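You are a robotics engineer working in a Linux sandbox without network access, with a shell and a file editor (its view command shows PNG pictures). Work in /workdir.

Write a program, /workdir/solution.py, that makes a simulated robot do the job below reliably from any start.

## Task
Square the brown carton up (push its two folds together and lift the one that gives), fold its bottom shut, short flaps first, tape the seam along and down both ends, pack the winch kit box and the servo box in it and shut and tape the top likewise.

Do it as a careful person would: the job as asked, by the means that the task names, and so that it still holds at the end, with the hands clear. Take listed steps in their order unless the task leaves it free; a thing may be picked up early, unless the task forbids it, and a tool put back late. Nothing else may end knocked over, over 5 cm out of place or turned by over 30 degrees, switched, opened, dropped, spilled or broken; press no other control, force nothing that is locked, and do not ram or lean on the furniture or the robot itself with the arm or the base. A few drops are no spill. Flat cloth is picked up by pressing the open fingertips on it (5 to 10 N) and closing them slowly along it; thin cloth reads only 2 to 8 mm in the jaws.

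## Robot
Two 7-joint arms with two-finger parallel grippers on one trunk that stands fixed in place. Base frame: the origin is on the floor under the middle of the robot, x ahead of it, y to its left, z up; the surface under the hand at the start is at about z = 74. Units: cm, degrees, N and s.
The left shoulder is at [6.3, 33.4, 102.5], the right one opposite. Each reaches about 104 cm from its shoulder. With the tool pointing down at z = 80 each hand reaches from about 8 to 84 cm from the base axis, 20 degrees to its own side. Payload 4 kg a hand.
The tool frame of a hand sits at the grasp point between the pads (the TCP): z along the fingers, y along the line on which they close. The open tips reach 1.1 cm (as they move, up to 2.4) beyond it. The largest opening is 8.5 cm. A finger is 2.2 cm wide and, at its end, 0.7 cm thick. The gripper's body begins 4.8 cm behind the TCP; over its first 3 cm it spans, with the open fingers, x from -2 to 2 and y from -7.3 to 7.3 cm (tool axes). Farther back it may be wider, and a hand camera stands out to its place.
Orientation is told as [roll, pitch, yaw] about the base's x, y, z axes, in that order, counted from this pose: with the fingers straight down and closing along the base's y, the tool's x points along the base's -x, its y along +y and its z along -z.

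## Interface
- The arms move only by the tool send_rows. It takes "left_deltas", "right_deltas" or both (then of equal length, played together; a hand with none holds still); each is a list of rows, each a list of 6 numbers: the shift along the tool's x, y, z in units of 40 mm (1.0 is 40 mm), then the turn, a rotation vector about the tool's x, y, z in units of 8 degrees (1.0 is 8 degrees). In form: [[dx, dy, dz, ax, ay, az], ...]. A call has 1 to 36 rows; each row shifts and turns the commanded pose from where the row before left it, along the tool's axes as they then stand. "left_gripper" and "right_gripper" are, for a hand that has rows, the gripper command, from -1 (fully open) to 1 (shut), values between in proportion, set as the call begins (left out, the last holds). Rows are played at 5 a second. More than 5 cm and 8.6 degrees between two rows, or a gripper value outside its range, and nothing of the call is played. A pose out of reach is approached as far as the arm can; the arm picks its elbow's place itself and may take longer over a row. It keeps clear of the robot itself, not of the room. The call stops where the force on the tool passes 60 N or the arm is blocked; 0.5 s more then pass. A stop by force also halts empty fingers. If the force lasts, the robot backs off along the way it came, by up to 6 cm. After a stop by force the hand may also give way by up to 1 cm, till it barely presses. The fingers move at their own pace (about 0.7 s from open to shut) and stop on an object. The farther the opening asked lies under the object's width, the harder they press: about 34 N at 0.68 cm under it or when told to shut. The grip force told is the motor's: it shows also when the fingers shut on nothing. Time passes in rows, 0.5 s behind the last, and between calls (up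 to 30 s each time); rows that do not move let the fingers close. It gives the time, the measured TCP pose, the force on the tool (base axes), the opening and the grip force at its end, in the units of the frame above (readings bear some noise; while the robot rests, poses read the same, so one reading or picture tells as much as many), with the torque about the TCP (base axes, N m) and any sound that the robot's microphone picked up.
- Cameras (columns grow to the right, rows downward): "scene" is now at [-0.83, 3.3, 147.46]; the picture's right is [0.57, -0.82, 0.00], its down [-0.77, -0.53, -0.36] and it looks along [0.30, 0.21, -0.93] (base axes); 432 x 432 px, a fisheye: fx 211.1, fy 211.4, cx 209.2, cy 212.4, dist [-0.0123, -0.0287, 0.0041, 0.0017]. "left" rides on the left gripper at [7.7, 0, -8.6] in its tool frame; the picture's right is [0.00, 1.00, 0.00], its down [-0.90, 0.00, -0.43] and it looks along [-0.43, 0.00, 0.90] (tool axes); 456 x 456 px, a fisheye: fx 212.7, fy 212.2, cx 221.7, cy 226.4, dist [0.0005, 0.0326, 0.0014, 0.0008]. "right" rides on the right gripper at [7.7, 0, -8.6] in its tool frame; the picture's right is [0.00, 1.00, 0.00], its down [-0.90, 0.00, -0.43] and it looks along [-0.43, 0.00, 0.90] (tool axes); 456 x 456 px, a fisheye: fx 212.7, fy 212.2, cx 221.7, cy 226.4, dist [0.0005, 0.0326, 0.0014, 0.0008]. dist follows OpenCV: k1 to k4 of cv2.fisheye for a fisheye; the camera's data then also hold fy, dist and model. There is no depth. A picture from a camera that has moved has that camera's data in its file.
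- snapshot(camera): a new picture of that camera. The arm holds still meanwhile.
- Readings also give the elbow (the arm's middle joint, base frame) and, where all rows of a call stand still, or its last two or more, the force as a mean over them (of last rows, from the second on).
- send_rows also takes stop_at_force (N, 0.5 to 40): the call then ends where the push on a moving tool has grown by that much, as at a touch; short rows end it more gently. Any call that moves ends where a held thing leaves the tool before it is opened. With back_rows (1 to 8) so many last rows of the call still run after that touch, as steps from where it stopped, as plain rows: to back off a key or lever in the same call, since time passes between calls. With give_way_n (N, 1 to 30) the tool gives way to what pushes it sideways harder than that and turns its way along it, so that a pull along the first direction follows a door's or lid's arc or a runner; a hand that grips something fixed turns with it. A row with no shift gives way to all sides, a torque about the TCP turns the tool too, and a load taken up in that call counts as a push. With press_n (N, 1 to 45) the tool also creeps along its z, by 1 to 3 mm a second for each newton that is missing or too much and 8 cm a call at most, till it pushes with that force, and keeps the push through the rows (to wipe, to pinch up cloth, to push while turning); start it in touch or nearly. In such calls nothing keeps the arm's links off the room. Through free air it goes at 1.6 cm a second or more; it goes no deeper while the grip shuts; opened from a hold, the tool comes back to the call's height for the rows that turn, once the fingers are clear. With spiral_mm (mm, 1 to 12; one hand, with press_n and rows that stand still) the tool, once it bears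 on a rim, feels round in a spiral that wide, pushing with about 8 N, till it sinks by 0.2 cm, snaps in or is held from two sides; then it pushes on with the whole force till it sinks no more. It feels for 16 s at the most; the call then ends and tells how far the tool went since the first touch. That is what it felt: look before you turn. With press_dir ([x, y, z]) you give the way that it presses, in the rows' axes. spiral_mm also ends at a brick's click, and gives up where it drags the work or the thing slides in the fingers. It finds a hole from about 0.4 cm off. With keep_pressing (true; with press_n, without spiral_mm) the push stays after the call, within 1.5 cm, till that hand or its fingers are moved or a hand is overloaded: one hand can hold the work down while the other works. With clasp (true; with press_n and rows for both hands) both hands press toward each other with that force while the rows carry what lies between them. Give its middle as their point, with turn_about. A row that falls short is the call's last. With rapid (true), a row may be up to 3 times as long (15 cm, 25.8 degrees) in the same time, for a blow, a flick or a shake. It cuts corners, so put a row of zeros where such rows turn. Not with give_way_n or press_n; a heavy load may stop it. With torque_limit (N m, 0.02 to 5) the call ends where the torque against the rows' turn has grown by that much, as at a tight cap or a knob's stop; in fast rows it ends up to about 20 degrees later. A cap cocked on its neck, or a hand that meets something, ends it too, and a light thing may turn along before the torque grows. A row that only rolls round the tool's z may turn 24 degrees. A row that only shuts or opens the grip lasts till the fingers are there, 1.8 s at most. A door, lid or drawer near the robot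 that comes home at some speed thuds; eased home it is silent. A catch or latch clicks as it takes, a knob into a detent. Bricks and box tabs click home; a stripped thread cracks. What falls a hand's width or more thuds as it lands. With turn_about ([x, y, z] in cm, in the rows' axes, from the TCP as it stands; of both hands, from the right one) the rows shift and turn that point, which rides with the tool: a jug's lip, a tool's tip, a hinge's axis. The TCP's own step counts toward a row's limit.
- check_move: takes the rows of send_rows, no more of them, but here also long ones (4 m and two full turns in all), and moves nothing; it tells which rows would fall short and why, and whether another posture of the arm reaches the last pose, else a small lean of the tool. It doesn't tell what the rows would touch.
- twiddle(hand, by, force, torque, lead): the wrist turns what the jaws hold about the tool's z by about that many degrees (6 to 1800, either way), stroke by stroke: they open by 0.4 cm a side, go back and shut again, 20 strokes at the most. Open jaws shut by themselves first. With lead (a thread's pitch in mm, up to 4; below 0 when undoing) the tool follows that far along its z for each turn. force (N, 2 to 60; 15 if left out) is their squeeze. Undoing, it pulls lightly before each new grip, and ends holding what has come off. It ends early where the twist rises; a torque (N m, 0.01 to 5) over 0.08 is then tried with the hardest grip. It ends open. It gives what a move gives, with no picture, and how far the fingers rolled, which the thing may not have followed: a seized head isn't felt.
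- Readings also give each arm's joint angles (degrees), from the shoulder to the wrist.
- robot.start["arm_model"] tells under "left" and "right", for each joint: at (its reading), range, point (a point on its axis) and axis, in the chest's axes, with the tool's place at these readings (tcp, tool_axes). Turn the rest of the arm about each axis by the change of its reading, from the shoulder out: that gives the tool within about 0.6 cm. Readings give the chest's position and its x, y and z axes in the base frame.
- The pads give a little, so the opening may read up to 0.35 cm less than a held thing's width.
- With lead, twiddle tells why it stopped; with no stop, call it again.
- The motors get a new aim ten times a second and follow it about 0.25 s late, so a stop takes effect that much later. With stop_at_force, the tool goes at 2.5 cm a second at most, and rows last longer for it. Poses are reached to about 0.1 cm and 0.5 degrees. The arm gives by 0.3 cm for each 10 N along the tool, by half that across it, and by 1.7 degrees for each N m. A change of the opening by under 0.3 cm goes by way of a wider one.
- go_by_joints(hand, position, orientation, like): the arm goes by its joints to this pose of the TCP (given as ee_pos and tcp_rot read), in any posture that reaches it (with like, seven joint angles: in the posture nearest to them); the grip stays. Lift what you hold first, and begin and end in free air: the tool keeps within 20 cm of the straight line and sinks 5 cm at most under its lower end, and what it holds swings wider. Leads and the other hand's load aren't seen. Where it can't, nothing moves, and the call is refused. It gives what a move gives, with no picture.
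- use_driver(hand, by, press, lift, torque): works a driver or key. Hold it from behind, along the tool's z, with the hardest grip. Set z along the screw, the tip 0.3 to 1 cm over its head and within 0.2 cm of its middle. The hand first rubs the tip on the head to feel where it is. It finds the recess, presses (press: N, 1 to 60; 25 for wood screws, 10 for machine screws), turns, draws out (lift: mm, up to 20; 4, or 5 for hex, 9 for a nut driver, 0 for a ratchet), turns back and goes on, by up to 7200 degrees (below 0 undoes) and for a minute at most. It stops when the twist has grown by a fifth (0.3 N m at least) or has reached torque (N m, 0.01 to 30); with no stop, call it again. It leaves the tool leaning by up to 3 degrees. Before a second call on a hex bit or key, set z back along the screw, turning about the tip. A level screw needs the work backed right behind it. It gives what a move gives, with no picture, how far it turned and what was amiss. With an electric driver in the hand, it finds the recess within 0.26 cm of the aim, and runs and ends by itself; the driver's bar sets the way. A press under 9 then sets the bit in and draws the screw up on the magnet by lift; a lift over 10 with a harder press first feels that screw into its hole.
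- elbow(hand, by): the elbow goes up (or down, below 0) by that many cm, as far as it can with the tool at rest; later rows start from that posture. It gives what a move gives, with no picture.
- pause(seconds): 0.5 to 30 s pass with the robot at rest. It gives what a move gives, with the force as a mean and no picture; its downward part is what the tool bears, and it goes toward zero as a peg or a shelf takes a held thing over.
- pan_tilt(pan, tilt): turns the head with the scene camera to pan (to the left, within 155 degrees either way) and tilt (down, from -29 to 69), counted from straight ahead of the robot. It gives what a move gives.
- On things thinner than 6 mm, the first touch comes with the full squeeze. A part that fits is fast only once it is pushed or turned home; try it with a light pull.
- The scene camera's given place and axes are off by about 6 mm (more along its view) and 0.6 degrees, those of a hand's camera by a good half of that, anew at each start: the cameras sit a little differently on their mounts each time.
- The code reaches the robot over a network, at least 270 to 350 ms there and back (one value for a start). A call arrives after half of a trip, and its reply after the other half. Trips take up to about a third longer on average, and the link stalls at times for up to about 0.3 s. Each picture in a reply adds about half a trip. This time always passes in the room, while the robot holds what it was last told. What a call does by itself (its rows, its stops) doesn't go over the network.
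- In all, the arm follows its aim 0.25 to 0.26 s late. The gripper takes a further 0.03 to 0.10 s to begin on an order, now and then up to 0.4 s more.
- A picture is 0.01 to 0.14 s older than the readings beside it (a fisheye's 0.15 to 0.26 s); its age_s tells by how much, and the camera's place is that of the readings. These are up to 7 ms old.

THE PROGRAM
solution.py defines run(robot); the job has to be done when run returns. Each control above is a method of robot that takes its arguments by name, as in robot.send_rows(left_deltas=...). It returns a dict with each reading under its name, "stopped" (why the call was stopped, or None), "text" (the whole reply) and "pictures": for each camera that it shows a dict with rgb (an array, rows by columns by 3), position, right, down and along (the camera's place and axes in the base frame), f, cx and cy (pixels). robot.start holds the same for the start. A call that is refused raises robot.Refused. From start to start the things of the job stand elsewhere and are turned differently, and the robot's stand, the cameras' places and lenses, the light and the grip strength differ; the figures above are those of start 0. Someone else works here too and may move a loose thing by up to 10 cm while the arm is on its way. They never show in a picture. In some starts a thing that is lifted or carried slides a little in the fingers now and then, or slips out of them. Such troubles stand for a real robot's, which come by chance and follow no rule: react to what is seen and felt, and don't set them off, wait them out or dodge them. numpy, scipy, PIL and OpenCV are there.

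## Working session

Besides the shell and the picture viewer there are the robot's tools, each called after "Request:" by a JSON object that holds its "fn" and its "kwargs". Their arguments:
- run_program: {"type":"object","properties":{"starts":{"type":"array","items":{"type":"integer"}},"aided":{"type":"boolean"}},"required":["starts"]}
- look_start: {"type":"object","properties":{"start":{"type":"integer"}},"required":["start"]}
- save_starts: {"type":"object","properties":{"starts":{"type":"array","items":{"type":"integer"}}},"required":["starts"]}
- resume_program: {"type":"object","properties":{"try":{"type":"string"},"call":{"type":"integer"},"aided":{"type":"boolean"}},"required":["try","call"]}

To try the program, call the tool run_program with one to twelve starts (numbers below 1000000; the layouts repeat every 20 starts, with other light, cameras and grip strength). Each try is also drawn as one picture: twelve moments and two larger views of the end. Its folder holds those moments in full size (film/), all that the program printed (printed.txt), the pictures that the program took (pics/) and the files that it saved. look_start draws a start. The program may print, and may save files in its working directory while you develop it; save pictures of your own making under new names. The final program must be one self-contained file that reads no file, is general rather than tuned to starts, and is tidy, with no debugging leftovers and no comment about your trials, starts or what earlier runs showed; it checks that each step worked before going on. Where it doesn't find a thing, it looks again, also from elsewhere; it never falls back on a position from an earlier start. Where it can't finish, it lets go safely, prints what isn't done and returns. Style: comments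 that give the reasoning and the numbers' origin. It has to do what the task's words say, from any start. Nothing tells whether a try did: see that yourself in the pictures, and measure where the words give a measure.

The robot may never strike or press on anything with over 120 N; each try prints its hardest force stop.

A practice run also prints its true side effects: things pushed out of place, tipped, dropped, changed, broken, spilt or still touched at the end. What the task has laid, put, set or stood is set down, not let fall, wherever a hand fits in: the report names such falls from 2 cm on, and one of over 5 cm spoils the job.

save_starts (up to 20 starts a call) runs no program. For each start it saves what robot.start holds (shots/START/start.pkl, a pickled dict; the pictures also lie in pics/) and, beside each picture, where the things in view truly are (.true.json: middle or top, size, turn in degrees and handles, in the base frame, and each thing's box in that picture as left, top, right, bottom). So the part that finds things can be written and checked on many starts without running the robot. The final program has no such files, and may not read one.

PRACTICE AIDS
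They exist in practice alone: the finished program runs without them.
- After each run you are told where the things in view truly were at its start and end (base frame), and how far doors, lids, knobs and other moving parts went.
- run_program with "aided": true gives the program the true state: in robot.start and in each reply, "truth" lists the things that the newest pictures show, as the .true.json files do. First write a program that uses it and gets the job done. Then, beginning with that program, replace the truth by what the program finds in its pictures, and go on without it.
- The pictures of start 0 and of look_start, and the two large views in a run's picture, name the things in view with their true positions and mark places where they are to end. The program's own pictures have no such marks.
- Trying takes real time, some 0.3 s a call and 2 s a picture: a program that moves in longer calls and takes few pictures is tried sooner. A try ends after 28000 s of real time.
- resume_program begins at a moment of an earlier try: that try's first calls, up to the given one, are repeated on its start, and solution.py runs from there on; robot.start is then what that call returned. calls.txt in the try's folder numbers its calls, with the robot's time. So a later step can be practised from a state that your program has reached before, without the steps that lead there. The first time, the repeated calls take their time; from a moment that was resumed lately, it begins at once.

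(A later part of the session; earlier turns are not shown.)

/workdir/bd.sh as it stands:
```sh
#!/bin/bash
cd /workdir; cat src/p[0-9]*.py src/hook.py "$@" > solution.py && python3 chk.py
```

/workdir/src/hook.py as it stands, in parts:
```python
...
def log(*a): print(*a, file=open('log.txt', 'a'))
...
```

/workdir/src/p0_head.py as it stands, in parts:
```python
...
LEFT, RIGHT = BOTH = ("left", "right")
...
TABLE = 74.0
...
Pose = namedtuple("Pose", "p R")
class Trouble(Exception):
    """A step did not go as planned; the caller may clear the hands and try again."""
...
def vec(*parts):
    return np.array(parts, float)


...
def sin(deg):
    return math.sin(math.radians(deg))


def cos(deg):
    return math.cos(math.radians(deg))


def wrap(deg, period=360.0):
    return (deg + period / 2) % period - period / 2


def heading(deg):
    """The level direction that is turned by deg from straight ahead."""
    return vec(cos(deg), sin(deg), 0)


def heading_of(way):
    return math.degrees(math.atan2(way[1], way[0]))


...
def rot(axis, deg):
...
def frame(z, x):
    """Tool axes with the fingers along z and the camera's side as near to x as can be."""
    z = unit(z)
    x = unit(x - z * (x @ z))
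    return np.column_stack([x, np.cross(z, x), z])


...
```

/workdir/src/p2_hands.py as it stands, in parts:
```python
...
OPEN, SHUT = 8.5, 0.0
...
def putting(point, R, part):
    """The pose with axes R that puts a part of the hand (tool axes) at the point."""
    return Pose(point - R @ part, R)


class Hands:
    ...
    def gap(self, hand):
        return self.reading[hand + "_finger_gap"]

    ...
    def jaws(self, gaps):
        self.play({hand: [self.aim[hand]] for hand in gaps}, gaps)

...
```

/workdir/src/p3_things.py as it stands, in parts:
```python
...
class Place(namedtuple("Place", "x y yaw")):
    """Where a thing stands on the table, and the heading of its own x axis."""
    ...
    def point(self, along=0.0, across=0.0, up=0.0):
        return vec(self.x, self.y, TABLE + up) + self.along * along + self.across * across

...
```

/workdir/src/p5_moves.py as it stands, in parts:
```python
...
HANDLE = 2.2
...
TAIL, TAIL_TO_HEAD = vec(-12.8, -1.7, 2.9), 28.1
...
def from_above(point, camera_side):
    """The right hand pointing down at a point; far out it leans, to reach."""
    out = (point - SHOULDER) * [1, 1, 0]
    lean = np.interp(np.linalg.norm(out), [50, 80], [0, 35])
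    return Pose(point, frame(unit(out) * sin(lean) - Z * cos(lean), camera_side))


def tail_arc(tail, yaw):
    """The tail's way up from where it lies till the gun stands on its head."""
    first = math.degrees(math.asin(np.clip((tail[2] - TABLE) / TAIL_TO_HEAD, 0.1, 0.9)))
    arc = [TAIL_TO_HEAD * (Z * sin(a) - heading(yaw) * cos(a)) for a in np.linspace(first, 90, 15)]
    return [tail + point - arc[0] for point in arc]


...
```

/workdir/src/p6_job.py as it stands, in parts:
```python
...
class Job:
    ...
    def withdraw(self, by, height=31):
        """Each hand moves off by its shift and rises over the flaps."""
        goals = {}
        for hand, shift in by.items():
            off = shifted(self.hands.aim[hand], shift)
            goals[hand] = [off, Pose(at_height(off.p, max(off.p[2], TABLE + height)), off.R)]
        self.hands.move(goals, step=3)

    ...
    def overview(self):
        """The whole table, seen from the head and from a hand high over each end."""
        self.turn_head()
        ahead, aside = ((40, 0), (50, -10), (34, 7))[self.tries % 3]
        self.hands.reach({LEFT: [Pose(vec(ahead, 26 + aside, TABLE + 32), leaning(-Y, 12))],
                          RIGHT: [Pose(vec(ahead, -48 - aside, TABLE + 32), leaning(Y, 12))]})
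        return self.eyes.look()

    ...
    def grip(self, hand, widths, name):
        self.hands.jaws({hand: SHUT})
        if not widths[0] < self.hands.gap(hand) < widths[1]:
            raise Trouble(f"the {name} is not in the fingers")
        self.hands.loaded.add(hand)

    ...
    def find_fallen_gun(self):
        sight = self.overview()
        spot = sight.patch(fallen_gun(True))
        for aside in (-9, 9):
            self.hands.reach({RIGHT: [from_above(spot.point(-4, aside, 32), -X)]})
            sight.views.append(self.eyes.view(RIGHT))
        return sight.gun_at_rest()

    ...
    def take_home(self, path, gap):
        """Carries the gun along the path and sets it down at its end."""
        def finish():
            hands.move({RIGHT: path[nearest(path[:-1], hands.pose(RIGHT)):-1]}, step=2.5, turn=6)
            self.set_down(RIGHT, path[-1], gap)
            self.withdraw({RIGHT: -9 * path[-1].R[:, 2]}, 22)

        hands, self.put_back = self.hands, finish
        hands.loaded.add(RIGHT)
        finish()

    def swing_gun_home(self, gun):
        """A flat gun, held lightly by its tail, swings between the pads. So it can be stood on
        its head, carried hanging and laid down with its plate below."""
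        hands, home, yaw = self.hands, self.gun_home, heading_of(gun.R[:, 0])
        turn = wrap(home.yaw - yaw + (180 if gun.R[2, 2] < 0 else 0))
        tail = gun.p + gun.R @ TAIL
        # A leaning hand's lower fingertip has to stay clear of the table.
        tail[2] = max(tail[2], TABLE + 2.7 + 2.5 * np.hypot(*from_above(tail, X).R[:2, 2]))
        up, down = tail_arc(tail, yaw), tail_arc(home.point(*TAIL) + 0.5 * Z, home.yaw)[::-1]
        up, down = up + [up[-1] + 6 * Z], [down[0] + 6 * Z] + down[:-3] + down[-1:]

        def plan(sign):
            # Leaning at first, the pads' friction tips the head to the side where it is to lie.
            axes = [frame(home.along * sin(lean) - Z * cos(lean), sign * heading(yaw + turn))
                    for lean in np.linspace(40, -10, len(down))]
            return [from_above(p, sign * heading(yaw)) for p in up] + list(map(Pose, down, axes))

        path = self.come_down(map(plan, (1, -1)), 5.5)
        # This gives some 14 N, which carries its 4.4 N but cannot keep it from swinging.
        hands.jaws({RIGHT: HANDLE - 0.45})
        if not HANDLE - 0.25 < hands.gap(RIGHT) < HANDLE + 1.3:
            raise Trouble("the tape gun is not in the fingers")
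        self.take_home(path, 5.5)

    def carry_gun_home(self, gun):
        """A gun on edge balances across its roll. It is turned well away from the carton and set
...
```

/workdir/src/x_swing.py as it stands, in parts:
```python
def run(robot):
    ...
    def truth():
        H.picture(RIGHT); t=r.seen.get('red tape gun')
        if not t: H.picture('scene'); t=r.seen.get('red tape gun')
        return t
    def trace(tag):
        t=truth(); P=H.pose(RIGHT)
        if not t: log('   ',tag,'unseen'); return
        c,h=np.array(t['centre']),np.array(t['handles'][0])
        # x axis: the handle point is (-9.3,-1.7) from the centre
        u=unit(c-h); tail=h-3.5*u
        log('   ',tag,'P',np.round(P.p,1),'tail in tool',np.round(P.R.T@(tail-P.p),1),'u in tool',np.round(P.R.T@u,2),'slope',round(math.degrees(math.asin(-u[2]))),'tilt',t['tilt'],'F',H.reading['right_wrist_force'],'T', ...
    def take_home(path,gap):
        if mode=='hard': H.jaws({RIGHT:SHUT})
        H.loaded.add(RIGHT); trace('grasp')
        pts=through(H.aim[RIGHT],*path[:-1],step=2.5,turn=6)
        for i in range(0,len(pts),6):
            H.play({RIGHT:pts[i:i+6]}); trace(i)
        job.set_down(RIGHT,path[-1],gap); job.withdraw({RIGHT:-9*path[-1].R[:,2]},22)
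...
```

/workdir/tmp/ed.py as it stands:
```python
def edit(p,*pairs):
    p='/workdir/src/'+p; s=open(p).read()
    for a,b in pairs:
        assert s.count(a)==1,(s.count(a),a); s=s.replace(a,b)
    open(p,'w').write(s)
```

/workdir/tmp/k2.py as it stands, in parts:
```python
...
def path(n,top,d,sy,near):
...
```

```bash
cd /workdir; for s in 46 49 54 70; do echo "## $s"; grep -v "look" runs/074_start$s/log.txt | sed -e 's/  */ /g' -e 's/ T \[[^]]*\]//' -e 's/tail in tool/tl/' -e 's/u in tool \[[^]]*\]//' | cut -c1-140; done
```

```text
## 46
SWING 0 light [47.4, -53.1, 76.9] 0.0 0
 grasp P [ 34.8 -55. 77. ] tl [-0.1 0.7 0.1]  slope 0 tilt 0 F [-0.7, 0.7, -0.2] gap 2.21 grip 17.0
 0 P [ 36.9 -54.9 85.4] tl [0.3 0.7 0.1]  slope 18 tilt 18 F [0.2, 0.3, -2.8] gap 2.21 grip 17.7
 6 P [ 41.7 -54.9 92.6] tl [ 1. 0.7 -0. ]  slope 36 tilt 37 F [-1.3, 0.7, -1.7] gap 2.21 grip 18.6
 12 P [ 48.5 -54.8 98.3] tl [1.7 0.6 0. ]  slope 54 tilt 55 F [-0.9, 0.8, -0.3] gap 2.21 grip 18.0
 18 P [ 56.6 -54.8 101.4] tl [2.5 0.7 0.4]  slope 71 tilt 73 F [0.0, 0.1, -2.7] gap 2.21 grip 18.2
TROUBLE the load slipped out of the hand
SWING 1 light [58.1, -51.5, 76.7] -37.0 176
TROUBLE a finger met the tape gun
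SWING 2 hard [58.1, -51.5, 76.7] -37.0 176
TROUBLE a finger met the tape gun
SWING 3 hard [58.1, -51.5, 76.7] -37.0 176
TROUBLE a finger met the tape gun
END [58.1, -51.5, 76.7] -37.0 176
## 49
SWING 0 light [44.6, -47.5, 76.9] 24.0 0
 grasp P [ 33.6 -54.2 77. ] tl [-0.1 0.7 0.1]  slope 0 tilt 0 F [0.8, 0.8, 0.4] gap 2.21 grip 16.7
 0 P [ 35.7 -53.3 85.3] tl [0.5 0.6 0. ]  slope 18 tilt 18 F [-0.2, -0.1, -2.2] gap 2.21 grip 16.4
 6 P [ 40.2 -51.3 92.8] tl [0.5 0.6 0.9]  slope 34 tilt 34 F [-0.4, -0.6, -2.2] gap 2.21 grip 17.2
 12 P [ 46.2 -48.6 98.2] tl [0.8 0.5 1.1]  slope 50 tilt 51 F [1.0, -0.5, -2.1] gap 2.21 grip 17.7
 18 P [ 53.8 -45.2 101.5] tl [1. 0.6 1.3]  slope 64 tilt 65 F [-0.2, 0.6, -1.4] gap 2.21 grip 16.3
 24 P [ 59.2 -42.8 105.9] tl [1.2 0.7 1.7]  slope 81 tilt 85 F [0.1, -0.5, -5.3] gap 2.21 grip 16.5
 30 P [ 58.7 -48.2 108. ] tl [1.3 0.7 1.8]  slope 79 tilt 80 F [-0.6, 0.0, -4.9] gap 2.21 grip 16.2
 36 P [ 58. -54.6 107.9] tl [1.3 0.6 2.2]  slope 79 tilt 80 F [-0.9, -0.5, -4.2] gap 2.21 grip 17.0
 42 P [ 57.8 -58.8 104. ] tl [1.2 0.6 2.4]  slope 76 tilt 80 F [-0.1, -0.6, -3.6] gap 2.21 grip 16.5
 48 P [ 53.6 -53. 101.1] tl [1.6 0.6 1.8]  slope 64 tilt 65 F [0.9, 0.3, 0.0] gap 2.21 grip 16.5
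 54 P [ 49. -46.5 97.4] tl [1.5 0.6 1.3]  slope 48 tilt 49 F [0.7, -1.1, -1.0] gap 2.21 grip 16.8
 60 P [ 45.4 -41.1 91.8] tl [1.2 0.7 0.9]  slope 32 tilt 32 F [-0.2, 0.6, -0.5] gap 2.21 grip 16.6
 66 P [ 43.1 -37.9 85.5] tl [0.7 0.6 0.7]  slope 17 tilt 17 F [0.7, 0.2, -1.8] gap 2.21 grip 17.3
SWING 1 light [50.5, -45.6, 76.9] -55.0 0
 grasp P [ 41.6 -36.2 76.9] tl [-0. 0.6 -0. ]  slope 0 tilt 0 F [-0.1, 0.6, 0.8] gap 2.21 grip 15.6
 0 P [ 43. -38. 85.3] tl [ 0.5 0.5 -0.1]  slope 18 tilt 18 F [-0.4, -0.4, -2.9] gap 2.21 grip 15.5
 6 P [ 45.8 -41.8 92.6] tl [ 1.1 0.7 -0.1]  slope 36 tilt 37 F [-0.5, -0.8, -2.2] gap 2.21 grip 15.2
 12 P [ 49.7 -47.5 98.4] tl [1.7 0.6 0. ]  slope 55 tilt 56 F [1.2, 0.2, -2.0] gap 2.21 grip 15.7
 18 P [ 54.3 -54.2 101.4] tl [2.4 0.6 0.3]  slope 68 tilt 71 F [0.0, 1.5, -2.0] gap 2.21 grip 15.8
TROUBLE the load slipped out of the hand
SWING 2 hard [66.1, -48.2, 76.7] -98.0 176
TROUBLE a finger met the tape gun
SWING 3 hard [66.2, -48.2, 76.7] -98.0 176
TROUBLE a finger met the tape gun
END [66.1, -48.2, 76.7] -98.0 176
## 54
SWING 0 light [46.9, -45.5, 76.9] 10.0 0
 grasp P [ 34.7 -49.3 77.1] tl [-0.1 0.7 0.2]  slope 0 tilt 0 F [-1.1, 0.0, -0.1] gap 2.2 grip 19.0
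 0 P [ 36.8 -49.1 85.5] tl [0.3 0.7 0.1]  slope 18 tilt 19 F [0.7, 0.6, -2.6] gap 2.2 grip 19.1
 6 P [ 41.5 -48. 92.7] tl [1. 0.6 0. ]  slope 36 tilt 37 F [-0.7, -0.1, -0.6] gap 2.2 grip 19.3
 12 P [ 48.3 -46.9 98.1] tl [1.7 0.6 0.1]  slope 53 tilt 55 F [-0.5, -0.6, 0.2] gap 2.2 grip 19.0
 18 P [ 56.3 -45.4 101.5] tl [2.4 0.7 0.4]  slope 70 tilt 72 F [0.1, -0.3, -2.2] gap 2.2 grip 19.0
TROUBLE the load slipped out of the hand
SWING 1 light [55.3, -34.1, 79.2] -48.0 90
 grasp P [ 58.2 -37. 82.3] tl [17.1 -0.1 4.4]  slope -7 tilt 90 F [0.3, -0.7, 2.3] gap 6.11 grip 30.9
 0 P [ 55.2 -40.5 92.1] tl [17. -0.2 5.2]  slope -7 tilt 92 F [0.0, -0.4, -3.2] gap 5.5 grip 31.4
 6 P [ 50.4 -45.9 91.9] tl [17. -0.2 5.2]  slope -7 tilt 92 F [0.1, 0.1, -4.2] gap 5.5 grip 31.0
 12 P [ 50.4 -46. 92. ] tl [17. -0.1 5.2]  slope -7 tilt 92 F [-0.5, -0.5, -3.7] gap 5.5 grip 30.6
 18 P [ 50.5 -46. 91.9] tl [17. -0.2 5.2]  slope -8 tilt 91 F [-0.2, -0.5, -4.3] gap 5.5 grip 31.5
 24 P [ 50.4 -45.9 91.9] tl [17. -0.2 5.2]  slope -8 tilt 91 F [0.0, -0.3, -4.5] gap 5.5 grip 30.8
 30 P [ 50.5 -46. 91.9] tl [16.9 -0. 5.3]  slope -8 tilt 91 F [0.0, 0.2, -4.0] gap 5.5 grip 31.4
 36 P [ 50.5 -45.8 91.9] tl [17. -0.1 5.2]  slope -7 tilt 91 F [0.4, -0.7, -5.1] gap 5.5 grip 31.0
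 42 P [ 50.5 -45.9 92. ] tl [17. -0.2 5.2]  slope -7 tilt 91 F [0.1, 0.3, -5.0] gap 5.5 grip 31.2
 48 P [ 50.6 -45.9 91.9] tl [17.1 -0.1 5.1]  slope -7 tilt 91 F [0.3, -0.3, -3.4] gap 5.5 grip 31.0
 54 P [ 50.5 -45.9 91.9] tl [17. -0.2 5.2]  slope -7 tilt 91 F [0.0, -0.7, -3.3] gap 5.5 grip 30.9
 60 P [ 50.5 -43.6 90.4] tl [17. -0.2 5.2]  slope -7 tilt 63 F [0.4, -0.5, -4.1] gap 5.5 grip 31.5
 66 P [ 50.5 -42.2 89.4] tl [17. -0.1 5.1]  slope -5 tilt 46 F [-0.4, 0.3, -4.3] gap 5.5 grip 31.0
SWING 2 hard [46.9, -46.5, 76.9] -5.0 0
 grasp P [ 33.8 -47.3 76.8] tl [-0.2 -0.6 -0.1]  slope 0 tilt 0 F [0.1, 0.2, -0.2] gap 2.2 grip 31.5
 0 P [ 36.3 -47. 85.4] tl [-0.7 -0.7 0. ]  slope 18 tilt 18 F [0.5, 0.4, -2.6] gap 2.2 grip 30.8
 6 P [ 41.2 -47.7 92.7] tl [-1.4 -0.6 0.2]  slope 36 tilt 36 F [-0.4, 1.5, -0.8] gap 2.2 grip 31.2
 12 P [ 47.8 -48.1 98.2] tl [-1.9 -0.7 0.3]  slope 53 tilt 54 F [-0.4, 0.5, -2.3] gap 2.2 grip 31.9
 18 P [ 55.9 -49.2 101.3] tl [-2.4 -0.6 0.7]  slope 67 tilt 69 F [0.2, 0.3, -2.9] gap 2.2 grip 31.8
 24 P [ 61.9 -49.5 105.9] tl [-3. -0.6 1.6]  slope 81 tilt 95 F [0.6, 0.6, -4.7] gap 2.2 grip 31.8
TROUBLE the load slipped out of the hand
SWING 3 hard [69.0, -44.2, 79.0] -113.0 90
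 grasp P [ 67.7 -48.2 82.5] tl [17. -0.4 5.6]  slope -10 tilt 92 F [0.0, -0.1, 3.3] gap 6.0 grip 29.6
 0 P [ 65.1 -48. 92.2] tl [16.9 -0.6 5.8]  slope -10 tilt 93 F [0.9, -0.7, -4.2] gap 5.64 grip 31.5
 6 P [ 50.4 -46.2 91.9] tl [17. -0.5 5.8]  slope -10 tilt 92 F [0.7, -0.4, -4.5] gap 5.64 grip 31.1
 12 P [ 50.6 -46. 91.9] tl [16.9 -0.6 5.8]  slope -10 tilt 92 F [-0.4, -0.4, -3.8] gap 5.64 grip 31.3
 18 P [ 50.5 -46.1 91.8] tl [17. -0.6 5.9]  slope -10 tilt 92 F [-0.6, -0.2, -4.1] gap 5.64 grip 31.1
 24 P [ 50.4 -46. 91.8] tl [17. -0.5 5.8]  slope -10 tilt 93 F [0.3, -0.5, -4.4] gap 5.64 grip 31.9
 30 P [ 50.5 -46. 91.8] tl [17. -0.5 5.9]  slope -10 tilt 92 F [-0.3, 0.5, -4.3] gap 5.64 grip 31.7
 36 P [ 50.4 -46.1 91.8] tl [17. -0.6 5.8]  slope -10 tilt 92 F [-1.0, 0.2, -4.7] gap 5.64 grip 31.1
 42 P [ 50.4 -46.1 91.7] tl [17. -0.6 5.9]  slope -10 tilt 92 F [-0.2, -0.9, -4.7] gap 5.64 grip 31.0
 48 P [ 50.5 -45.2 91.2] tl [17. -0.6 5.8]  slope -10 tilt 81 F [0.1, 0.0, -3.4] gap 5.64 grip 30.9
 54 P [ 50.5 -42.4 89.2] tl [17. -0.5 5.9]  slope -9 tilt 47 F [-0.4, 0.4, -4.7] gap 5.64 grip 31.0
END [46.4, -45.5, 76.9] -7.0 0
## 70
SWING 0 light [43.5, -43.2, 76.9] -4.0 0
 grasp P [ 30.7 -44.1 76.8] tl [-0. -0.6 -0.1]  slope 0 tilt 0 F [0.2, -0.2, 0.6] gap 2.2 grip 10.4
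 0 P [ 32.9 -44.1 85.2] tl [-0.6 -0.7 -0.2]  slope 18 tilt 18 F [0.0, -0.4, -2.1] gap 2.2 grip 10.8
 6 P [ 37.6 -44.5 92.7] tl [-1.1 -0.6 -0.2]  slope 37 tilt 37 F [-0.2, 0.0, -2.2] gap 2.2 grip 10.3
 12 P [ 44.5 -44.9 98.2] tl [-1.8 -0.7 -0.1]  slope 55 tilt 56 F [-1.3, 0.4, -1.0] gap 2.2 grip 10.8
 18 P [ 52.9 -45.7 101.5] tl [-2.2 -0.5 0.2]  slope 71 tilt 73 F [0.3, -0.2, -0.7] gap 2.2 grip 10.4
TROUBLE the load slipped out of the hand
SWING 1 light [40.1, -38.2, 76.9] -72.0 0
TROUBLE a finger met the tape gun
SWING 2 hard [40.1, -38.2, 76.9] -72.0 0
 grasp P [ 34.6 -26.4 77.2] tl [-0.2 -0.6 0.3]  slope 0 tilt 0 F [0.6, 0.4, 3.8] gap 2.21 grip 20.6
 0 P [ 35.1 -28.8 85.5] tl [-0.7 -0.6 0.3]  slope 18 tilt 18 F [-0.1, -0.9, -3.3] gap 2.21 grip 20.5
 6 P [ 36.6 -33.4 92.6] tl [-1.3 -0.6 0.3]  slope 35 tilt 36 F [0.3, 0.6, -1.3] gap 2.21 grip 21.1
 12 P [ 38.6 -39.9 98.3] tl [-1.9 -0.5 0.4]  slope 53 tilt 54 F [0.0, 1.6, -1.5] gap 2.21 grip 20.6
 18 P [ 41.2 -47.9 101.1] tl [-2.3 -0.6 0.6]  slope 65 tilt 67 F [-0.3, 0.1, -1.3] gap 2.21 grip 20.6
 24 P [ 42.9 -53.4 105.9] tl [-2.7 -0.6 1.2]  slope 79 tilt 89 F [0.0, 0.1, -4.7] gap 2.21 grip 20.4
TROUBLE the load slipped out of the hand
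SWING 3 hard [63.7, -54.1, 77.1] -117.0 174
TROUBLE a finger met the tape gun
END [63.4, -54.0, 77.0] -117.0 174
```

```bash
cd /workdir && python3 - <<'EOF'
import sys; sys.path.insert(0,'tmp')
from ed import edit
edit('p6_job.py',
('''        """A flat gun, held lightly by its tail, swings between the pads. So it can be stood on
        its head, carried hanging and laid down with its plate below."""
''','''        """A flat gun, held by its tail, swings between the pads. So it can be stood on its head,
        carried hanging and laid down with its plate below. It swings about the very fingertips:
        they have to be on the handle's middle line, or it rolls out."""
'''),
("""        tail = gun.p + gun.R @ TAIL
        # A leaning hand's lower fingertip has to stay clear of the table.
        tail[2] = max(tail[2], TABLE + 2.7 + 2.5 * np.hypot(*from_above(tail, X).R[:2, 2]))
        up, down = tail_arc(tail, yaw), tail_arc(home.point(*TAIL) + 0.5 * Z, home.yaw)[::-1]
""","""        up = tail_arc(gun.p + gun.R @ TAIL, yaw)
        down = tail_arc(home.point(*TAIL) + 0.5 * Z, home.yaw)[::-1]
"""),
("""            axes = [frame(home.along * sin(lean) - Z * cos(lean), sign * heading(yaw + turn))
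                    for lean in np.linspace(40, -10, len(down))]
            return [from_above(p, sign * heading(yaw)) for p in up] + list(map(Pose, down, axes))
""","""            axes = [from_above(point, sign * heading(yaw)).R for point in up]
            axes += [frame(home.along * sin(lean) - Z * cos(lean), sign * heading(yaw + turn))
                     for lean in np.linspace(40, -10, len(down))]
            return [putting(point, R, 2.0 * Z) for point, R in zip(up + down, axes)]
"""),
("""        # This gives some 14 N, which carries its 4.4 N but cannot keep it from swinging.
        hands.jaws({RIGHT: HANDLE - 0.45})
        if not HANDLE - 0.25 < hands.gap(RIGHT) < HANDLE + 1.3:
            raise Trouble("the tape gun is not in the fingers")
""","""        self.grip(RIGHT, (HANDLE - 0.4, HANDLE + 1.3), "tape gun")
"""),
("hands, home, yaw = self.hands, self.gun_home, heading_of(gun.R[:, 0])\n        turn = wrap(home.yaw - yaw + (180","home, yaw = self.gun_home, heading_of(gun.R[:, 0])\n        turn = wrap(home.yaw - yaw + (180"),
("""        hands, self.put_back = self.hands, finish
        hands.loaded.add(RIGHT)
""","""        hands, self.put_back = self.hands, finish
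"""))
s=open('src/x_swing.py').read()
a=s.index("    homes=")
s=s[:a].replace("        if mode=='hard': H.jaws({RIGHT:SHUT})\n","").replace("range(0,len(pts),6)","range(0,len(pts),9)").replace("i+6","i+9")+'''    homes=[Place(home0.x+6,min(home0.y,-50),-35),Place(home0.x,home0.y-2,home0.yaw)]*3
    for k,flip in enumerate([1,0,0,1,0]):
        try:
            gun=job.find_fallen_gun(); t=r.truth['red tape gun']
            log('SWING',k,flip,t['centre'],t['yaw'],t['tilt'],'handle err',np.round(gun.p+gun.R@vec(-9.3,-1.7,2.9)-t['handles'][0],1))
            job.gun_home=homes[k]
            if abs(gun.R[2,2])>.7:
                if flip and gun.R[2,2]>0:
                    R=gun.R@rot(X,180); gun=Pose(gun.p+gun.R@TAIL-R@TAIL,R)
                job.swing_gun_home(gun)
            else: job.carry_gun_home(gun)
        except Trouble as e:
            log('TROUBLE',e); H.loaded.clear(); job.withdraw({RIGHT:3*Z})
    job.overview(); t=r.truth['red tape gun']; log('END',t['centre'],t['yaw'],t['tilt'])
'''
open('src/x_swing.py','w').write(s)
EOF
./bd.sh src/x_swing.py
```

```text
checked
```

Request:
{"fn": "run_program", "kwargs": {"starts": [46,49,54,12], "aided": true}}

```text
start 46: the program ran to its end; ended at 494 s after 197 calls; force stops 0; side effects: none; picture: runs/075_start46/film.png
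truly, at the start (base frame, cm): brown carton middle [51.9, -14.1, 74.2], turned -110.0 degrees; winch kit box middle [40.1, 3.4, 76.2], turned -172.0 degrees; brown carton inside top [47.7, -12.6, 81.8], turned -110.0 degrees; servo box middle [41.7, 13.4, 75.8], turned 92.0 degrees; brown carton back top flap middle [55.1, -31.3, 75.1], turned to 0.0 degrees (shut 90.0, open 0.0); brown carton back wall middle [46.8, -28.2, 75.1], turned to 178.0 degrees (shut 90.0, open 0.0); brown carton back bottom flap middle [38.4, -25.2, 75.1], turned to 0.0 degrees (shut 90.0, open 0.0); brown carton front top flap middle [60.2, -17.2, 74.2], turned to 0.0 degrees (shut 90.0, open 0.0); red tape gun middle [47.4, -53.1, 76.9], turned 0.0 degrees; brown carton left top flap middle [61.1, -13.7, 74.8], turned to 0.0 degrees (shut 90.0, open 0.0); brown carton left wall middle [53.1, -10.8, 74.8], turned to 2.0 degrees (shut 90.0, open 0.0); carton leaflet middle [83.2, -34.8, 87.3], turned -97.0 degrees; brown carton front bottom flap middle [43.5, -11.1, 74.2], turned to 0.0 degrees (shut 90.0, open 0.0); brown carton left bottom flap middle [45.1, -8.0, 74.8], turned to 0.0 degrees (shut 90.0, open 0.0); teal club t-shirt middle [80.1, 18.2, 77.8]
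truly, at the end (base frame, cm): winch kit box middle [40.1, 3.4, 76.2], turned -172.0 degrees; brown carton inside top [47.7, -12.6, 81.8], turned -110.0 degrees; servo box middle [41.7, 13.4, 75.8], turned 92.0 degrees; red tape gun middle [53.4, -53.3, 76.9], turned -35.0 degrees; brown carton back wall middle [46.8, -28.2, 75.1], turned to 178.0 degrees (shut 90.0, open 0.0); brown carton back top flap middle [55.1, -31.3, 75.1], turned to 0.0 degrees (shut 90.0, open 0.0); brown carton back bottom flap middle [38.4, -25.2, 75.1], turned to 0.0 degrees (shut 90.0, open 0.0)
truly, parts that move: brown carton back top flap turns from 90 (shut) to 0 (open) degrees: 0 at the start, 0 to 0 on the way, 0 at the end; brown carton back wall turns from 90 (shut) to 0 (open) degrees: 178 at the start, 178 to 178 on the way, 178 at the end; brown carton back bottom flap turns from 90 (shut) to 0 (open) degrees: 0 at the start, 0 to 0 on the way, 0 at the end; brown carton front top flap turns from 90 (shut) to 0 (open) degrees: 0 at the start, 0 to 0 on the way, 0 at the end; brown carton left top flap turns from 90 (shut) to 0 (open) degrees: 0 at the start, 0 to 0 on the way, 0 at the end; brown carton left wall turns from 90 (shut) to 0 (open) degrees: 2 at the start, 2 to 2 on the way, 2 at the end; brown carton front bottom flap turns from 90 (shut) to 0 (open) degrees: 0 at the start, 0 to 0 on the way, 0 at the end; brown carton left bottom flap turns from 90 (shut) to 0 (open) degrees: 0 at the start, 0 to 0 on the way, 0 at the end

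start 49: the program ran to its end; ended at 447 s after 168 calls; force stops 0; side effects: tape gun is still touched; picture: runs/075_start49/film.png
truly, at the start (base frame, cm): brown carton middle [49.3, -5.7, 74.2], turned -89.0 degrees; winch kit box middle [34.0, 11.0, 76.2], turned -11.0 degrees; brown carton inside top [44.9, -5.7, 81.8], turned -89.0 degrees; servo box middle [42.3, 20.8, 75.8], turned 145.0 degrees; brown carton back wall middle [49.5, -20.7, 75.1], turned to 178.0 degrees (shut 90.0, open 0.0); brown carton back top flap middle [58.4, -20.5, 75.1], turned to 0.0 degrees (shut 90.0, open 0.0); brown carton back bottom flap middle [40.6, -20.8, 75.1], turned to 0.0 degrees (shut 90.0, open 0.0); brown carton front top flap middle [58.2, -5.6, 74.2], turned to 0.0 degrees (shut 90.0, open 0.0); brown carton left wall middle [49.3, -2.2, 74.8], turned to 2.0 degrees (shut 90.0, open 0.0); brown carton front bottom flap middle [40.4, -5.8, 74.2], turned to 0.0 degrees (shut 90.0, open 0.0); carton leaflet middle [78.7, -16.4, 87.3], turned -85.0 degrees; brown carton left top flap middle [57.8, -2.1, 74.8], turned to 0.0 degrees (shut 90.0, open 0.0); brown carton left bottom flap middle [40.8, -2.3, 74.8], turned to 0.0 degrees (shut 90.0, open 0.0); red tape gun middle [44.6, -47.5, 76.9], turned 24.0 degrees; teal club t-shirt middle [75.1, 28.1, 77.8]
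truly, at the end (base frame, cm): winch kit box middle [34.0, 11.0, 76.2], turned -11.0 degrees; brown carton inside top [44.9, -5.7, 81.8], turned -89.0 degrees; servo box middle [42.3, 20.8, 75.8], turned 145.0 degrees; red tape gun middle [38.3, -39.5, 93.7], turned 90.0 degrees; brown carton right wall middle [49.5, -24.2, 74.4], turned to 2.0 degrees (shut 90.0, open 0.0); brown carton back bottom flap middle [40.6, -20.8, 75.1], turned to 0.0 degrees (shut 90.0, open 0.0); brown carton left bottom flap middle [40.8, -2.3, 74.8], turned to 0.0 degrees (shut 90.0, open 0.0); brown carton back wall middle [49.5, -20.7, 75.1], turned to 178.0 degrees (shut 90.0, open 0.0); brown carton left wall middle [49.3, -2.2, 74.8], turned to 2.0 degrees (shut 90.0, open 0.0); folded club t-shirt middle [44.0, -81.3, 77.1], turned -89.0 degrees; brown carton front bottom flap middle [40.4, -5.8, 74.2], turned to 0.0 degrees (shut 90.0, open 0.0)
truly, parts that move: brown carton back wall turns from 90 (shut) to 0 (open) degrees: 178 at the start, 178 to 178 on the way, 178 at the end; brown carton back top flap turns from 90 (shut) to 0 (open) degrees: 0 at the start, 0 to 0 on the way, 0 at the end; brown carton back bottom flap turns from 90 (shut) to 0 (open) degrees: 0 at the start, 0 to 0 on the way, 0 at the end; brown carton front top flap turns from 90 (shut) to 0 (open) degrees: 0 at the start, 0 to 0 on the way, 0 at the end; brown carton left wall turns from 90 (shut) to 0 (open) degrees: 2 at the start, 2 to 2 on the way, 2 at the end; brown carton front bottom flap turns from 90 (shut) to 0 (open) degrees: 0 at the start, 0 to 0 on the way, 0 at the end; brown carton left top flap turns from 90 (shut) to 0 (open) degrees: 0 at the start, 0 to 0 on the way, 0 at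 the end; brown carton left bottom flap turns from 90 (shut) to 0 (open) degrees: 0 at the start, 0 to 0 on the way, 0 at the end

start 54: the program ran to its end; ended at 429 s after 165 calls; force stops 0; side effects: tape gun is still touched; picture: runs/075_start54/film.png
truly, at the start (base frame, cm): brown carton middle [43.9, -7.2, 74.2], turned -89.0 degrees; winch kit box middle [36.8, 18.1, 76.2], turned 114.0 degrees; brown carton inside top [39.4, -7.2, 81.8], turned -89.0 degrees; servo box middle [49.4, 14.4, 75.8], turned -34.0 degrees; brown carton back top flap middle [53.0, -22.0, 75.1], turned to 0.0 degrees (shut 90.0, open 0.0); carton leaflet middle [70.9, -12.9, 87.3], turned -84.0 degrees; brown carton back wall middle [44.1, -22.2, 75.1], turned to 178.0 degrees (shut 90.0, open 0.0); brown carton front top flap middle [52.8, -7.0, 74.2], turned to 0.0 degrees (shut 90.0, open 0.0); brown carton left top flap middle [52.3, -3.5, 74.8], turned to 0.0 degrees (shut 90.0, open 0.0); brown carton left wall middle [43.8, -3.7, 74.8], turned to 2.0 degrees (shut 90.0, open 0.0); brown carton back bottom flap middle [35.2, -22.3, 75.1], turned to 0.0 degrees (shut 90.0, open 0.0); brown carton front bottom flap middle [35.0, -7.3, 74.2], turned to 0.0 degrees (shut 90.0, open 0.0); brown carton left bottom flap middle [35.4, -3.8, 74.8], turned to 0.0 degrees (shut 90.0, open 0.0); red tape gun middle [46.9, -45.5, 76.9], turned 10.0 degrees; teal club t-shirt middle [75.1, 28.1, 77.8]
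truly, at the end (base frame, cm): brown carton middle [45.7, -6.1, 74.2], turned -100.0 degrees; winch kit box middle [36.8, 18.1, 76.2], turned 114.0 degrees; brown carton inside top [41.3, -5.4, 81.8], turned -100.0 degrees; servo box middle [49.4, 14.4, 75.8], turned -34.0 degrees; red tape gun middle [41.8, -53.2, 93.9], turned -90.0 degrees; brown carton back wall middle [43.1, -20.9, 75.1], turned to 178.0 degrees (shut 90.0, open 0.0); brown carton left bottom flap middle [37.9, -1.2, 74.8], turned to 0.0 degrees (shut 90.0, open 0.0); brown carton back top flap middle [51.9, -22.4, 75.1], turned to 0.0 degrees (shut 90.0, open 0.0); brown carton back bottom flap middle [34.4, -19.4, 75.1], turned to 0.0 degrees (shut 90.0, open 0.0); brown carton left wall middle [46.2, -2.7, 74.8], turned to 2.0 degrees (shut 90.0, open 0.0); brown carton front bottom flap middle [36.9, -4.6, 74.2], turned to 0.0 degrees (shut 90.0, open 0.0); folded club t-shirt middle [44.0, -81.3, 77.1], turned -89.0 degrees
truly, parts that move: brown carton back top flap turns from 90 (shut) to 0 (open) degrees: 0 at the start, 0 to 0 on the way, 0 at the end; brown carton back wall turns from 90 (shut) to 0 (open) degrees: 178 at the start, 178 to 178 on the way, 178 at the end; brown carton front top flap turns from 90 (shut) to 0 (open) degrees: 0 at the start, 0 to 0 on the way, 0 at the end; brown carton left top flap turns from 90 (shut) to 0 (open) degrees: 0 at the start, 0 to 0 on the way, 0 at the end; brown carton left wall turns from 90 (shut) to 0 (open) degrees: 2 at the start, 2 to 2 on the way, 2 at the end; brown carton back bottom flap turns from 90 (shut) to 0 (open) degrees: 0 at the start, 0 to 0 on the way, 0 at the end; brown carton front bottom flap turns from 90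 (shut) to 0 (open) degrees: 0 at the start, 0 to 0 on the way, 0 at the end; brown carton left bottom flap turns from 90 (shut) to 0 (open) degrees: 0 at the start, 0 to 0 on the way, 0 at the end

start 12: the program ran to its end; ended at 278 s after 89 calls; force stops 0; side effects: tape gun on the floor; picture: runs/075_start12/film.png
truly, at the start (base frame, cm): brown carton middle [45.1, -6.7, 74.2], turned -95.0 degrees; winch kit box middle [37.9, 28.0, 76.2], turned 30.0 degrees; brown carton inside top [40.6, -6.3, 81.8], turned -95.0 degrees; servo box middle [63.9, 11.1, 75.8], turned 85.0 degrees; brown carton back top flap middle [52.7, -22.4, 75.1], turned to 0.0 degrees (shut 90.0, open 0.0); brown carton back wall middle [43.8, -21.6, 75.1], turned to 178.0 degrees (shut 90.0, open 0.0); brown carton front top flap middle [53.9, -7.4, 74.2], turned to 0.0 degrees (shut 90.0, open 0.0); brown carton left top flap middle [53.8, -3.9, 74.8], turned to 0.0 degrees (shut 90.0, open 0.0); brown carton back bottom flap middle [35.0, -20.9, 75.1], turned to 0.0 degrees (shut 90.0, open 0.0); brown carton left wall middle [45.4, -3.2, 74.8], turned to 2.0 degrees (shut 90.0, open 0.0); brown carton front bottom flap middle [36.2, -6.0, 74.2], turned to 0.0 degrees (shut 90.0, open 0.0); brown carton left bottom flap middle [36.9, -2.5, 74.8], turned to 0.0 degrees (shut 90.0, open 0.0); carton leaflet middle [82.1, -16.5, 87.3], turned -84.0 degrees; red tape gun middle [48.0, -48.9, 76.9], turned 14.0 degrees; teal club t-shirt middle [80.1, 28.1, 77.8]
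truly, at the end (base frame, cm): brown carton middle [46.1, -6.2, 74.2], turned -100.0 degrees; winch kit box middle [37.9, 28.0, 76.2], turned 30.0 degrees; brown carton inside top [41.7, -5.4, 81.8], turned -100.0 degrees; servo box middle [63.9, 11.1, 75.8], turned 85.0 degrees; brown carton right wall middle [42.8, -24.4, 74.4], turned to 2.0 degrees (shut 90.0, open 0.0); brown carton back wall middle [43.4, -21.0, 75.1], turned to 178.0 degrees (shut 90.0, open 0.0); brown carton left bottom flap middle [38.4, -1.2, 74.8], turned to 0.0 degrees (shut 90.0, open 0.0); brown carton back top flap middle [52.2, -22.6, 75.1], turned to 0.0 degrees (shut 90.0, open 0.0); brown carton back bottom flap middle [34.7, -19.4, 75.1], turned to 0.0 degrees (shut 90.0, open 0.0); brown carton left wall middle [46.7, -2.8, 74.8], turned to 2.0 degrees (shut 90.0, open 0.0); brown carton front bottom flap middle [37.4, -4.6, 74.2], turned to 0.0 degrees (shut 90.0, open 0.0); folded club t-shirt middle [49.0, -81.3, 77.1], turned -89.0 degrees
truly, parts that move: brown carton back top flap turns from 90 (shut) to 0 (open) degrees: 0 at the start, 0 to 0 on the way, 0 at the end; brown carton back wall turns from 90 (shut) to 0 (open) degrees: 178 at the start, 178 to 178 on the way, 178 at the end; brown carton front top flap turns from 90 (shut) to 0 (open) degrees: 0 at the start, 0 to 0 on the way, 0 at the end; brown carton left top flap turns from 90 (shut) to 0 (open) degrees: 0 at the start, 0 to 0 on the way, 0 at the end; brown carton back bottom flap turns from 90 (shut) to 0 (open) degrees: 0 at the start, 0 to 0 on the way, 0 at the end; brown carton left wall turns from 90 (shut) to 0 (open) degrees: 2 at the start, 2 to 2 on the way, 2 at the end; brown carton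 front bottom flap turns from 90 (shut) to 0 (open) degrees: 0 at the start, 0 to 0 on the way, 0 at the end; brown carton left bottom flap turns from 90 (shut) to 0 (open) degrees: 0 at the start, 0 to 0 on the way, 0 at the end
```

```bash
cd /workdir; for s in 46 49 54 12; do echo "## $s"; grep -v "look" runs/075_start$s/log.txt | sed -e 's/  */ /g' -e 's/ T \[[^]]*\]//' -e 's/tail in tool/tl/' -e 's/u in tool \[[^]]*\]//' -e 's/ F \[[^]]*\]//' -e 's/ P \[[^]]*\]//' -e 's/ gap 2.2[01]*//' -e 's/slope /s/' -e 's/ tilt /t/'| awk '/^ grasp/{printf "%s |",$0; next} /^ [0-9]/{sub(/ grip.*/,""); printf "%s |",$0; next} {printf "\n%s\n",$0}' | grep -v '^$'; done
```

```text
## 46
SWING 0 1 [47.4, -53.1, 76.9] 0.0 0 handle err [ 0.1 -0.1 -0.2]
 grasp tl [0.2 0.7 1.9]  s0t0 gap 2.19 grip 29.7 | 0 tl [0.1 0.7 2. ]  s27t27 gap 2.19 | 9 tl [0.2 0.7 2.2]  s53t55 gap 2.19 | 18 tl [0.1 0.6 2.3]  s59t59 gap 2.19 | 27 tl [0.1 0.6 2.3]  s70t71 gap 2.19 | 36 tl [0.2 0.7 2.3]  s79t94 gap 2.19 | 45 tl [0.2 0.6 2.3]  s67t112 gap 2.19 | 54 tl [0.1 0.5 2.3]  s73t104 gap 2.19 | 63 tl [-0.3 0.6 2.2]  s46t133 gap 2.19 | 72 tl [-0.5 0.6 1.9]  s20t160 gap 2.19 |
SWING 1 0 [51.5, -56.2, 76.7] -35.0 176 handle err [ 0. -0.2 -0.2]
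 grasp tl [-0.2 -0.6 1.9]  s-4t176 grip 30.1 | 0 tl [-0.1 -0.7 1.9]  s25t154 | 9 tl [ 0. -0.5 1.9]  s51t128 | 18 tl [ 0.1 -0.7 2. ]  s59t120 | 27 tl [ 0.1 -0.6 2.1]  s71t108 | 36 tl [ 0.1 -0.7 2.2]  s76t82 | 45 tl [ 0.1 -0.6 2. ]  s60t61 | 54 tl [ 0.2 -0.7 2.1]  s69t71 | 63 tl [-0.1 -0.6 2. ]  s48t48 | 72 tl [-0.1 -0.6 1.8]  s20t20 |
SWING 2 0 [47.4, -55.2, 76.9] 1.0 0 handle err [-0.1 -0. -0.1]
 grasp tl [0. 0.6 2.1]  s0t02 grip 29.7 | 0 tl [-0. 0.6 2.1]  s27t272 | 9 tl [0. 0.7 2.2]  s54t552 | 18 tl [-0. 0.5 2.3]  s58t592 | 27 tl [-0.1 0.7 2.4]  s59t602 | 36 tl [-0. 0.6 2.4]  s66t672 | 45 tl [0.1 0.6 2.3]  s49t512 | 54 tl [0.5 0.7 2.1]  s22t232 | 63 tl [0.4 0.7 2. ]  s20t202 |
SWING 3 1 [53.6, -53.5, 76.9] -35.0 0 handle err [-0. -0.2 -0.3]
 grasp tl [0. 0.7 1.8]  s0t0 grip 29.7 | 0 tl [0.1 0.7 1.9]  s28t28 | 9 tl [0.1 0.6 2.1]  s54t55 | 18 tl [0.2 0.6 2.1]  s55t57 | 27 tl [0.2 0.8 2.4]  s57t69 | 36 tl [0.1 0.6 2.2]  s57t95 | 45 tl [0.2 0.6 2.2]  s60t116 | 54 tl [0.2 0.7 2.2]  s75t101 | 63 tl [-0.3 0.6 2.1]  s48t132 | 72 tl [-0.2 0.6 1.8]  s20t159 |
SWING 4 0 [47.1, -58.6, 76.7] 0.0 176 handle err [-0.1 -0. -0.2]
 grasp tl [-0. -0.7 2.1]  s-4t176 grip 30.0 | 0 tl [-0.1 -0.7 2.1]  s25t155 | 9 tl [ 0. -0.6 2.1]  s50t129 | 18 tl [-0. -0.7 2.2]  s63t112 | 27 tl [-0.1 -0.6 2.1]  s60t104 | 36 tl [-0.1 -0.7 2.2]  s58t81 | 45 tl [ 0. -0.6 2.1]  s59t63 | 54 tl [-0. -0.6 2.1]  s70t73 | 63 tl [-0.3 -0.6 2. ]  s48t49 | 72 tl [-0.3 -0.7 1.8]  s20t20 |
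END [53.4, -53.3, 76.9] -35.0 0
## 49
SWING 0 1 [44.6, -47.5, 76.9] 24.0 0 handle err [-0. 0.1 -0.2]
 grasp tl [0. 0.5 1.9]  s0t02 grip 38.8 | 0 tl [0.2 0.6 2. ]  s27t272 | 9 tl [0.2 0.6 2.1]  s39t402 | 18 tl [0.1 0.6 2. ]  s41t422 | 27 tl [0.2 0.7 2.1]  s54t542 | 36 tl [0.2 0.6 2.1]  s75t762 | 45 tl [0.5 0.6 2.5]  s79t872 | 54 tl [0.5 0.7 2.3]  s67t682 | 63 tl [0.5 0.7 2.2]  s33t342 | 72 tl [0.6 0.7 2.2]  s21t222 |
SWING 1 0 [27.0, -37.8, 76.9] 145.0 0 handle err [-0.3 0.1 -0.2]
 grasp tl [-0.3 0.7 1.8]  s0t04 grip 38.6 | 0 tl [-0.1 0.6 1.8]  s36t374 | 9 tl [-0. 0.6 1.8]  s49t504 | 18 tl [-0.1 0.7 1.7]  s82t924 | 27 tl [-0.2 0.7 1.9]  s88t904 | 36 tl [-0.2 0.6 1.8]  s71t714 | 45 tl [-0.2 0.7 1.8]  s60t614 | 54 tl [-0.2 0.6 1.9]  s66t674 | 63 tl [-0.1 0.7 2. ]  s35t354 | 72 tl [-0.1 0.6 1.9]  s20t204 |
SWING 2 0 [44.0, -49.7, 76.9] 24.0 0 handle err [-0. 0. -0.1]
 grasp tl [-0.2 0.6 2.1]  s0t0 gap 2.19 grip 39.1 | 0 tl [-0.3 0.6 2.3]  s26t27 gap 2.19 | 9 tl [-0.3 0.6 2.1]  s36t37 gap 2.19 | 18 tl [-0.4 0.6 2.1]  s36t37 gap 2.19 | 27 tl [-0.4 0.7 2.1]  s36t36 gap 2.19 | 36 tl [-0.3 0.7 2. ]  s39t40 gap 2.19 | 45 tl [-0.3 0.7 2. ]  s55t57 gap 2.19 | 54 tl [-0.2 0.7 2.2]  s33t34 gap 2.19 | 63 tl [-0.1 0.6 2.3]  s18t19 gap 2.19 |
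SWING 3 1 [50.3, -50.0, 76.9] -35.0 0 handle err [ 0. -0. -0.3]
 grasp tl [-0.1 -0.6 1.6]  s0t0 grip 39.0 | 0 tl [-0.4 -0.6 1.8]  s27t27 | 9 tl [-0.4 -0.7 2. ]  s40t41 | 18 tl [-0.4 -0.6 2. ]  s37t39 | 27 tl [-0.6 -0.6 2. ]  s46t53 | 36 tl [-0.6 -0.7 2.1]  s62t78 | 45 tl [-0.5 -0.7 2.1]  s79t93 | 54 tl [-1. -0.9 2.4]  s68t707 | 63 tl [-0.5 -0.6 1.7]  s42t42 | 72 tl [-0.5 -0.6 1.8]  s32t33 |
TROUBLE something is in the way of setting down
TROUBLE the tape gun is not seen
END [38.3, -39.5, 93.7] 90.0 54
## 54
SWING 0 1 [46.9, -45.5, 76.9] 10.0 0 handle err [ 0.3 -0.2 -0. ]
 grasp tl [-0.2 0.7 1.9]  s0t0 grip 31.4 | 0 tl [-0.1 0.7 1.9]  s27t28 | 9 tl [-0.2 0.6 1.9]  s41t42 | 18 tl [-0.1 0.7 1.8]  s42t42 | 27 tl [-0.1 0.7 2.1]  s53t54 | 36 tl [0.1 0.7 1.9]  s75t76 | 45 tl [0. 0.6 2. ]  s79t92 | 54 tl [-0. 0.7 1.9]  s73t76 | 63 tl [-0.1 0.7 1.8]  s41t42 | 72 tl [-0.1 0.6 1.8]  s20t20 |
SWING 1 0 [30.6, -38.3, 76.9] 144.0 0 handle err [ 0. 0.1 -0.4]
 grasp tl [0.4 0.7 1.6]  s0t0 gap 2.19 grip 32.5 | 0 tl [0.6 0.6 2. ]  s31t32 gap 2.19 | 9 tl [0.6 0.6 2.2]  s45t46 gap 2.19 | 18 tl [0.3 0.7 2.2]  s69t69 gap 2.32 | 27 tl [0.1 0.6 2.4]  s68t69 | 36 tl [0.1 0.6 2.3]  s52t53 | 45 tl [-0. 0.6 2.3]  s44t44 | 54 tl [-0.1 0.7 2.4]  s56t58 | 63 tl [0.4 0.8 2.3]  s44t44 | 72 tl [0.6 0.6 2.1]  s18t19 |
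SWING 2 0 [47.8, -47.3, 76.9] 10.0 0 handle err [ 0.4 -0.1 -0.1]
 grasp tl [-0.4 0.7 2. ]  s0t03 grip 31.8 | 0 tl [-0.3 0.6 1.9]  s28t283 | 9 tl [-0.3 0.7 1.9]  s40t413 | 18 tl [-0.3 0.6 1.9]  s40t403 | 27 tl [-0.3 0.7 1.9]  s41t413 | 36 tl [-0.1 0.6 1.9]  s47t483 | 45 tl [-0.2 0.6 1.9]  s55t563 | 54 tl [-0. 0.6 2.1]  s25t253 | 63 tl [0. 0.6 2.1]  s19t203 |
SWING 3 1 [53.3, -49.9, 76.9] -35.0 0 handle err [ 0.2 -0.4 0. ]
 grasp tl [-0.4 0.6 2.3]  s0t0 gap 2.18 grip 32.2 | 0 tl [-0.4 0.7 2.2]  s27t27 gap 2.18 | 9 tl [-0.4 0.6 2.1]  s39t39 gap 2.18 | 18 tl [-0.4 0.6 2.1]  s36t38 gap 2.18 | 27 tl [-0.4 0.6 2.1]  s42t49 gap 2.18 | 36 tl [-0.4 0.6 2. ]  s57t75 gap 2.18 | 45 tl [-0.4 0.6 2.1]  s77t94 gap 2.18 | 54 tl [-0.4 0.6 2. ]  s78t83 gap 2.18 | 63 tl [-0.9 0.5 1.5]  s48t48 gap 3.39 | 72 tl [-0.9 0.6 1.2]  s30t31 |
TROUBLE something is in the way of setting down
TROUBLE the tape gun is not seen
END [41.8, -53.2, 93.9] -90.0 60
## 12
SWING 0 1 [48.0, -48.9, 76.9] 14.0 0 handle err [ 0.2 0. -0. ]
 grasp tl [-0.3 0.6 2.1]  s0t0 gap 2.19 grip 39.7 | 0 tl [-0.3 0.7 2.1]  s13t13 gap 2.19 | 9 tl [-0.3 0.6 2. ]  s15t15 gap 2.19 | 18 tl [-0.4 0.6 2. ]  s11t11 gap 2.19 | 27 tl [-0.3 0.7 2. ]  s33t34 gap 2.19 | 36 tl [-0.4 0.6 2. ]  s55t56 gap 2.19 | 45 tl [-0.2 0.6 2. ]  s68t71 gap 2.19 | 54 tl [-0.2 0.7 2. ]  s54t56 gap 2.19 | 63 tl [-0.3 0.6 2. ]  s37t38 gap 2.19 | 72 tl [-0.3 0.6 1.9]  s23t23 gap 2.19 |
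TROUBLE something is in the way of setting down
TROUBLE the tape gun is not seen
SWING 2 0 [30.6, -56.2, 96.8] -180.0 35 handle err [-13.7 -23.4 -11.1]
TROUBLE the tape gun is not in the fingers
TROUBLE the tape gun is not seen
TROUBLE the tape gun is not seen
END [30.6, -56.2, 96.8] -180.0 35
```

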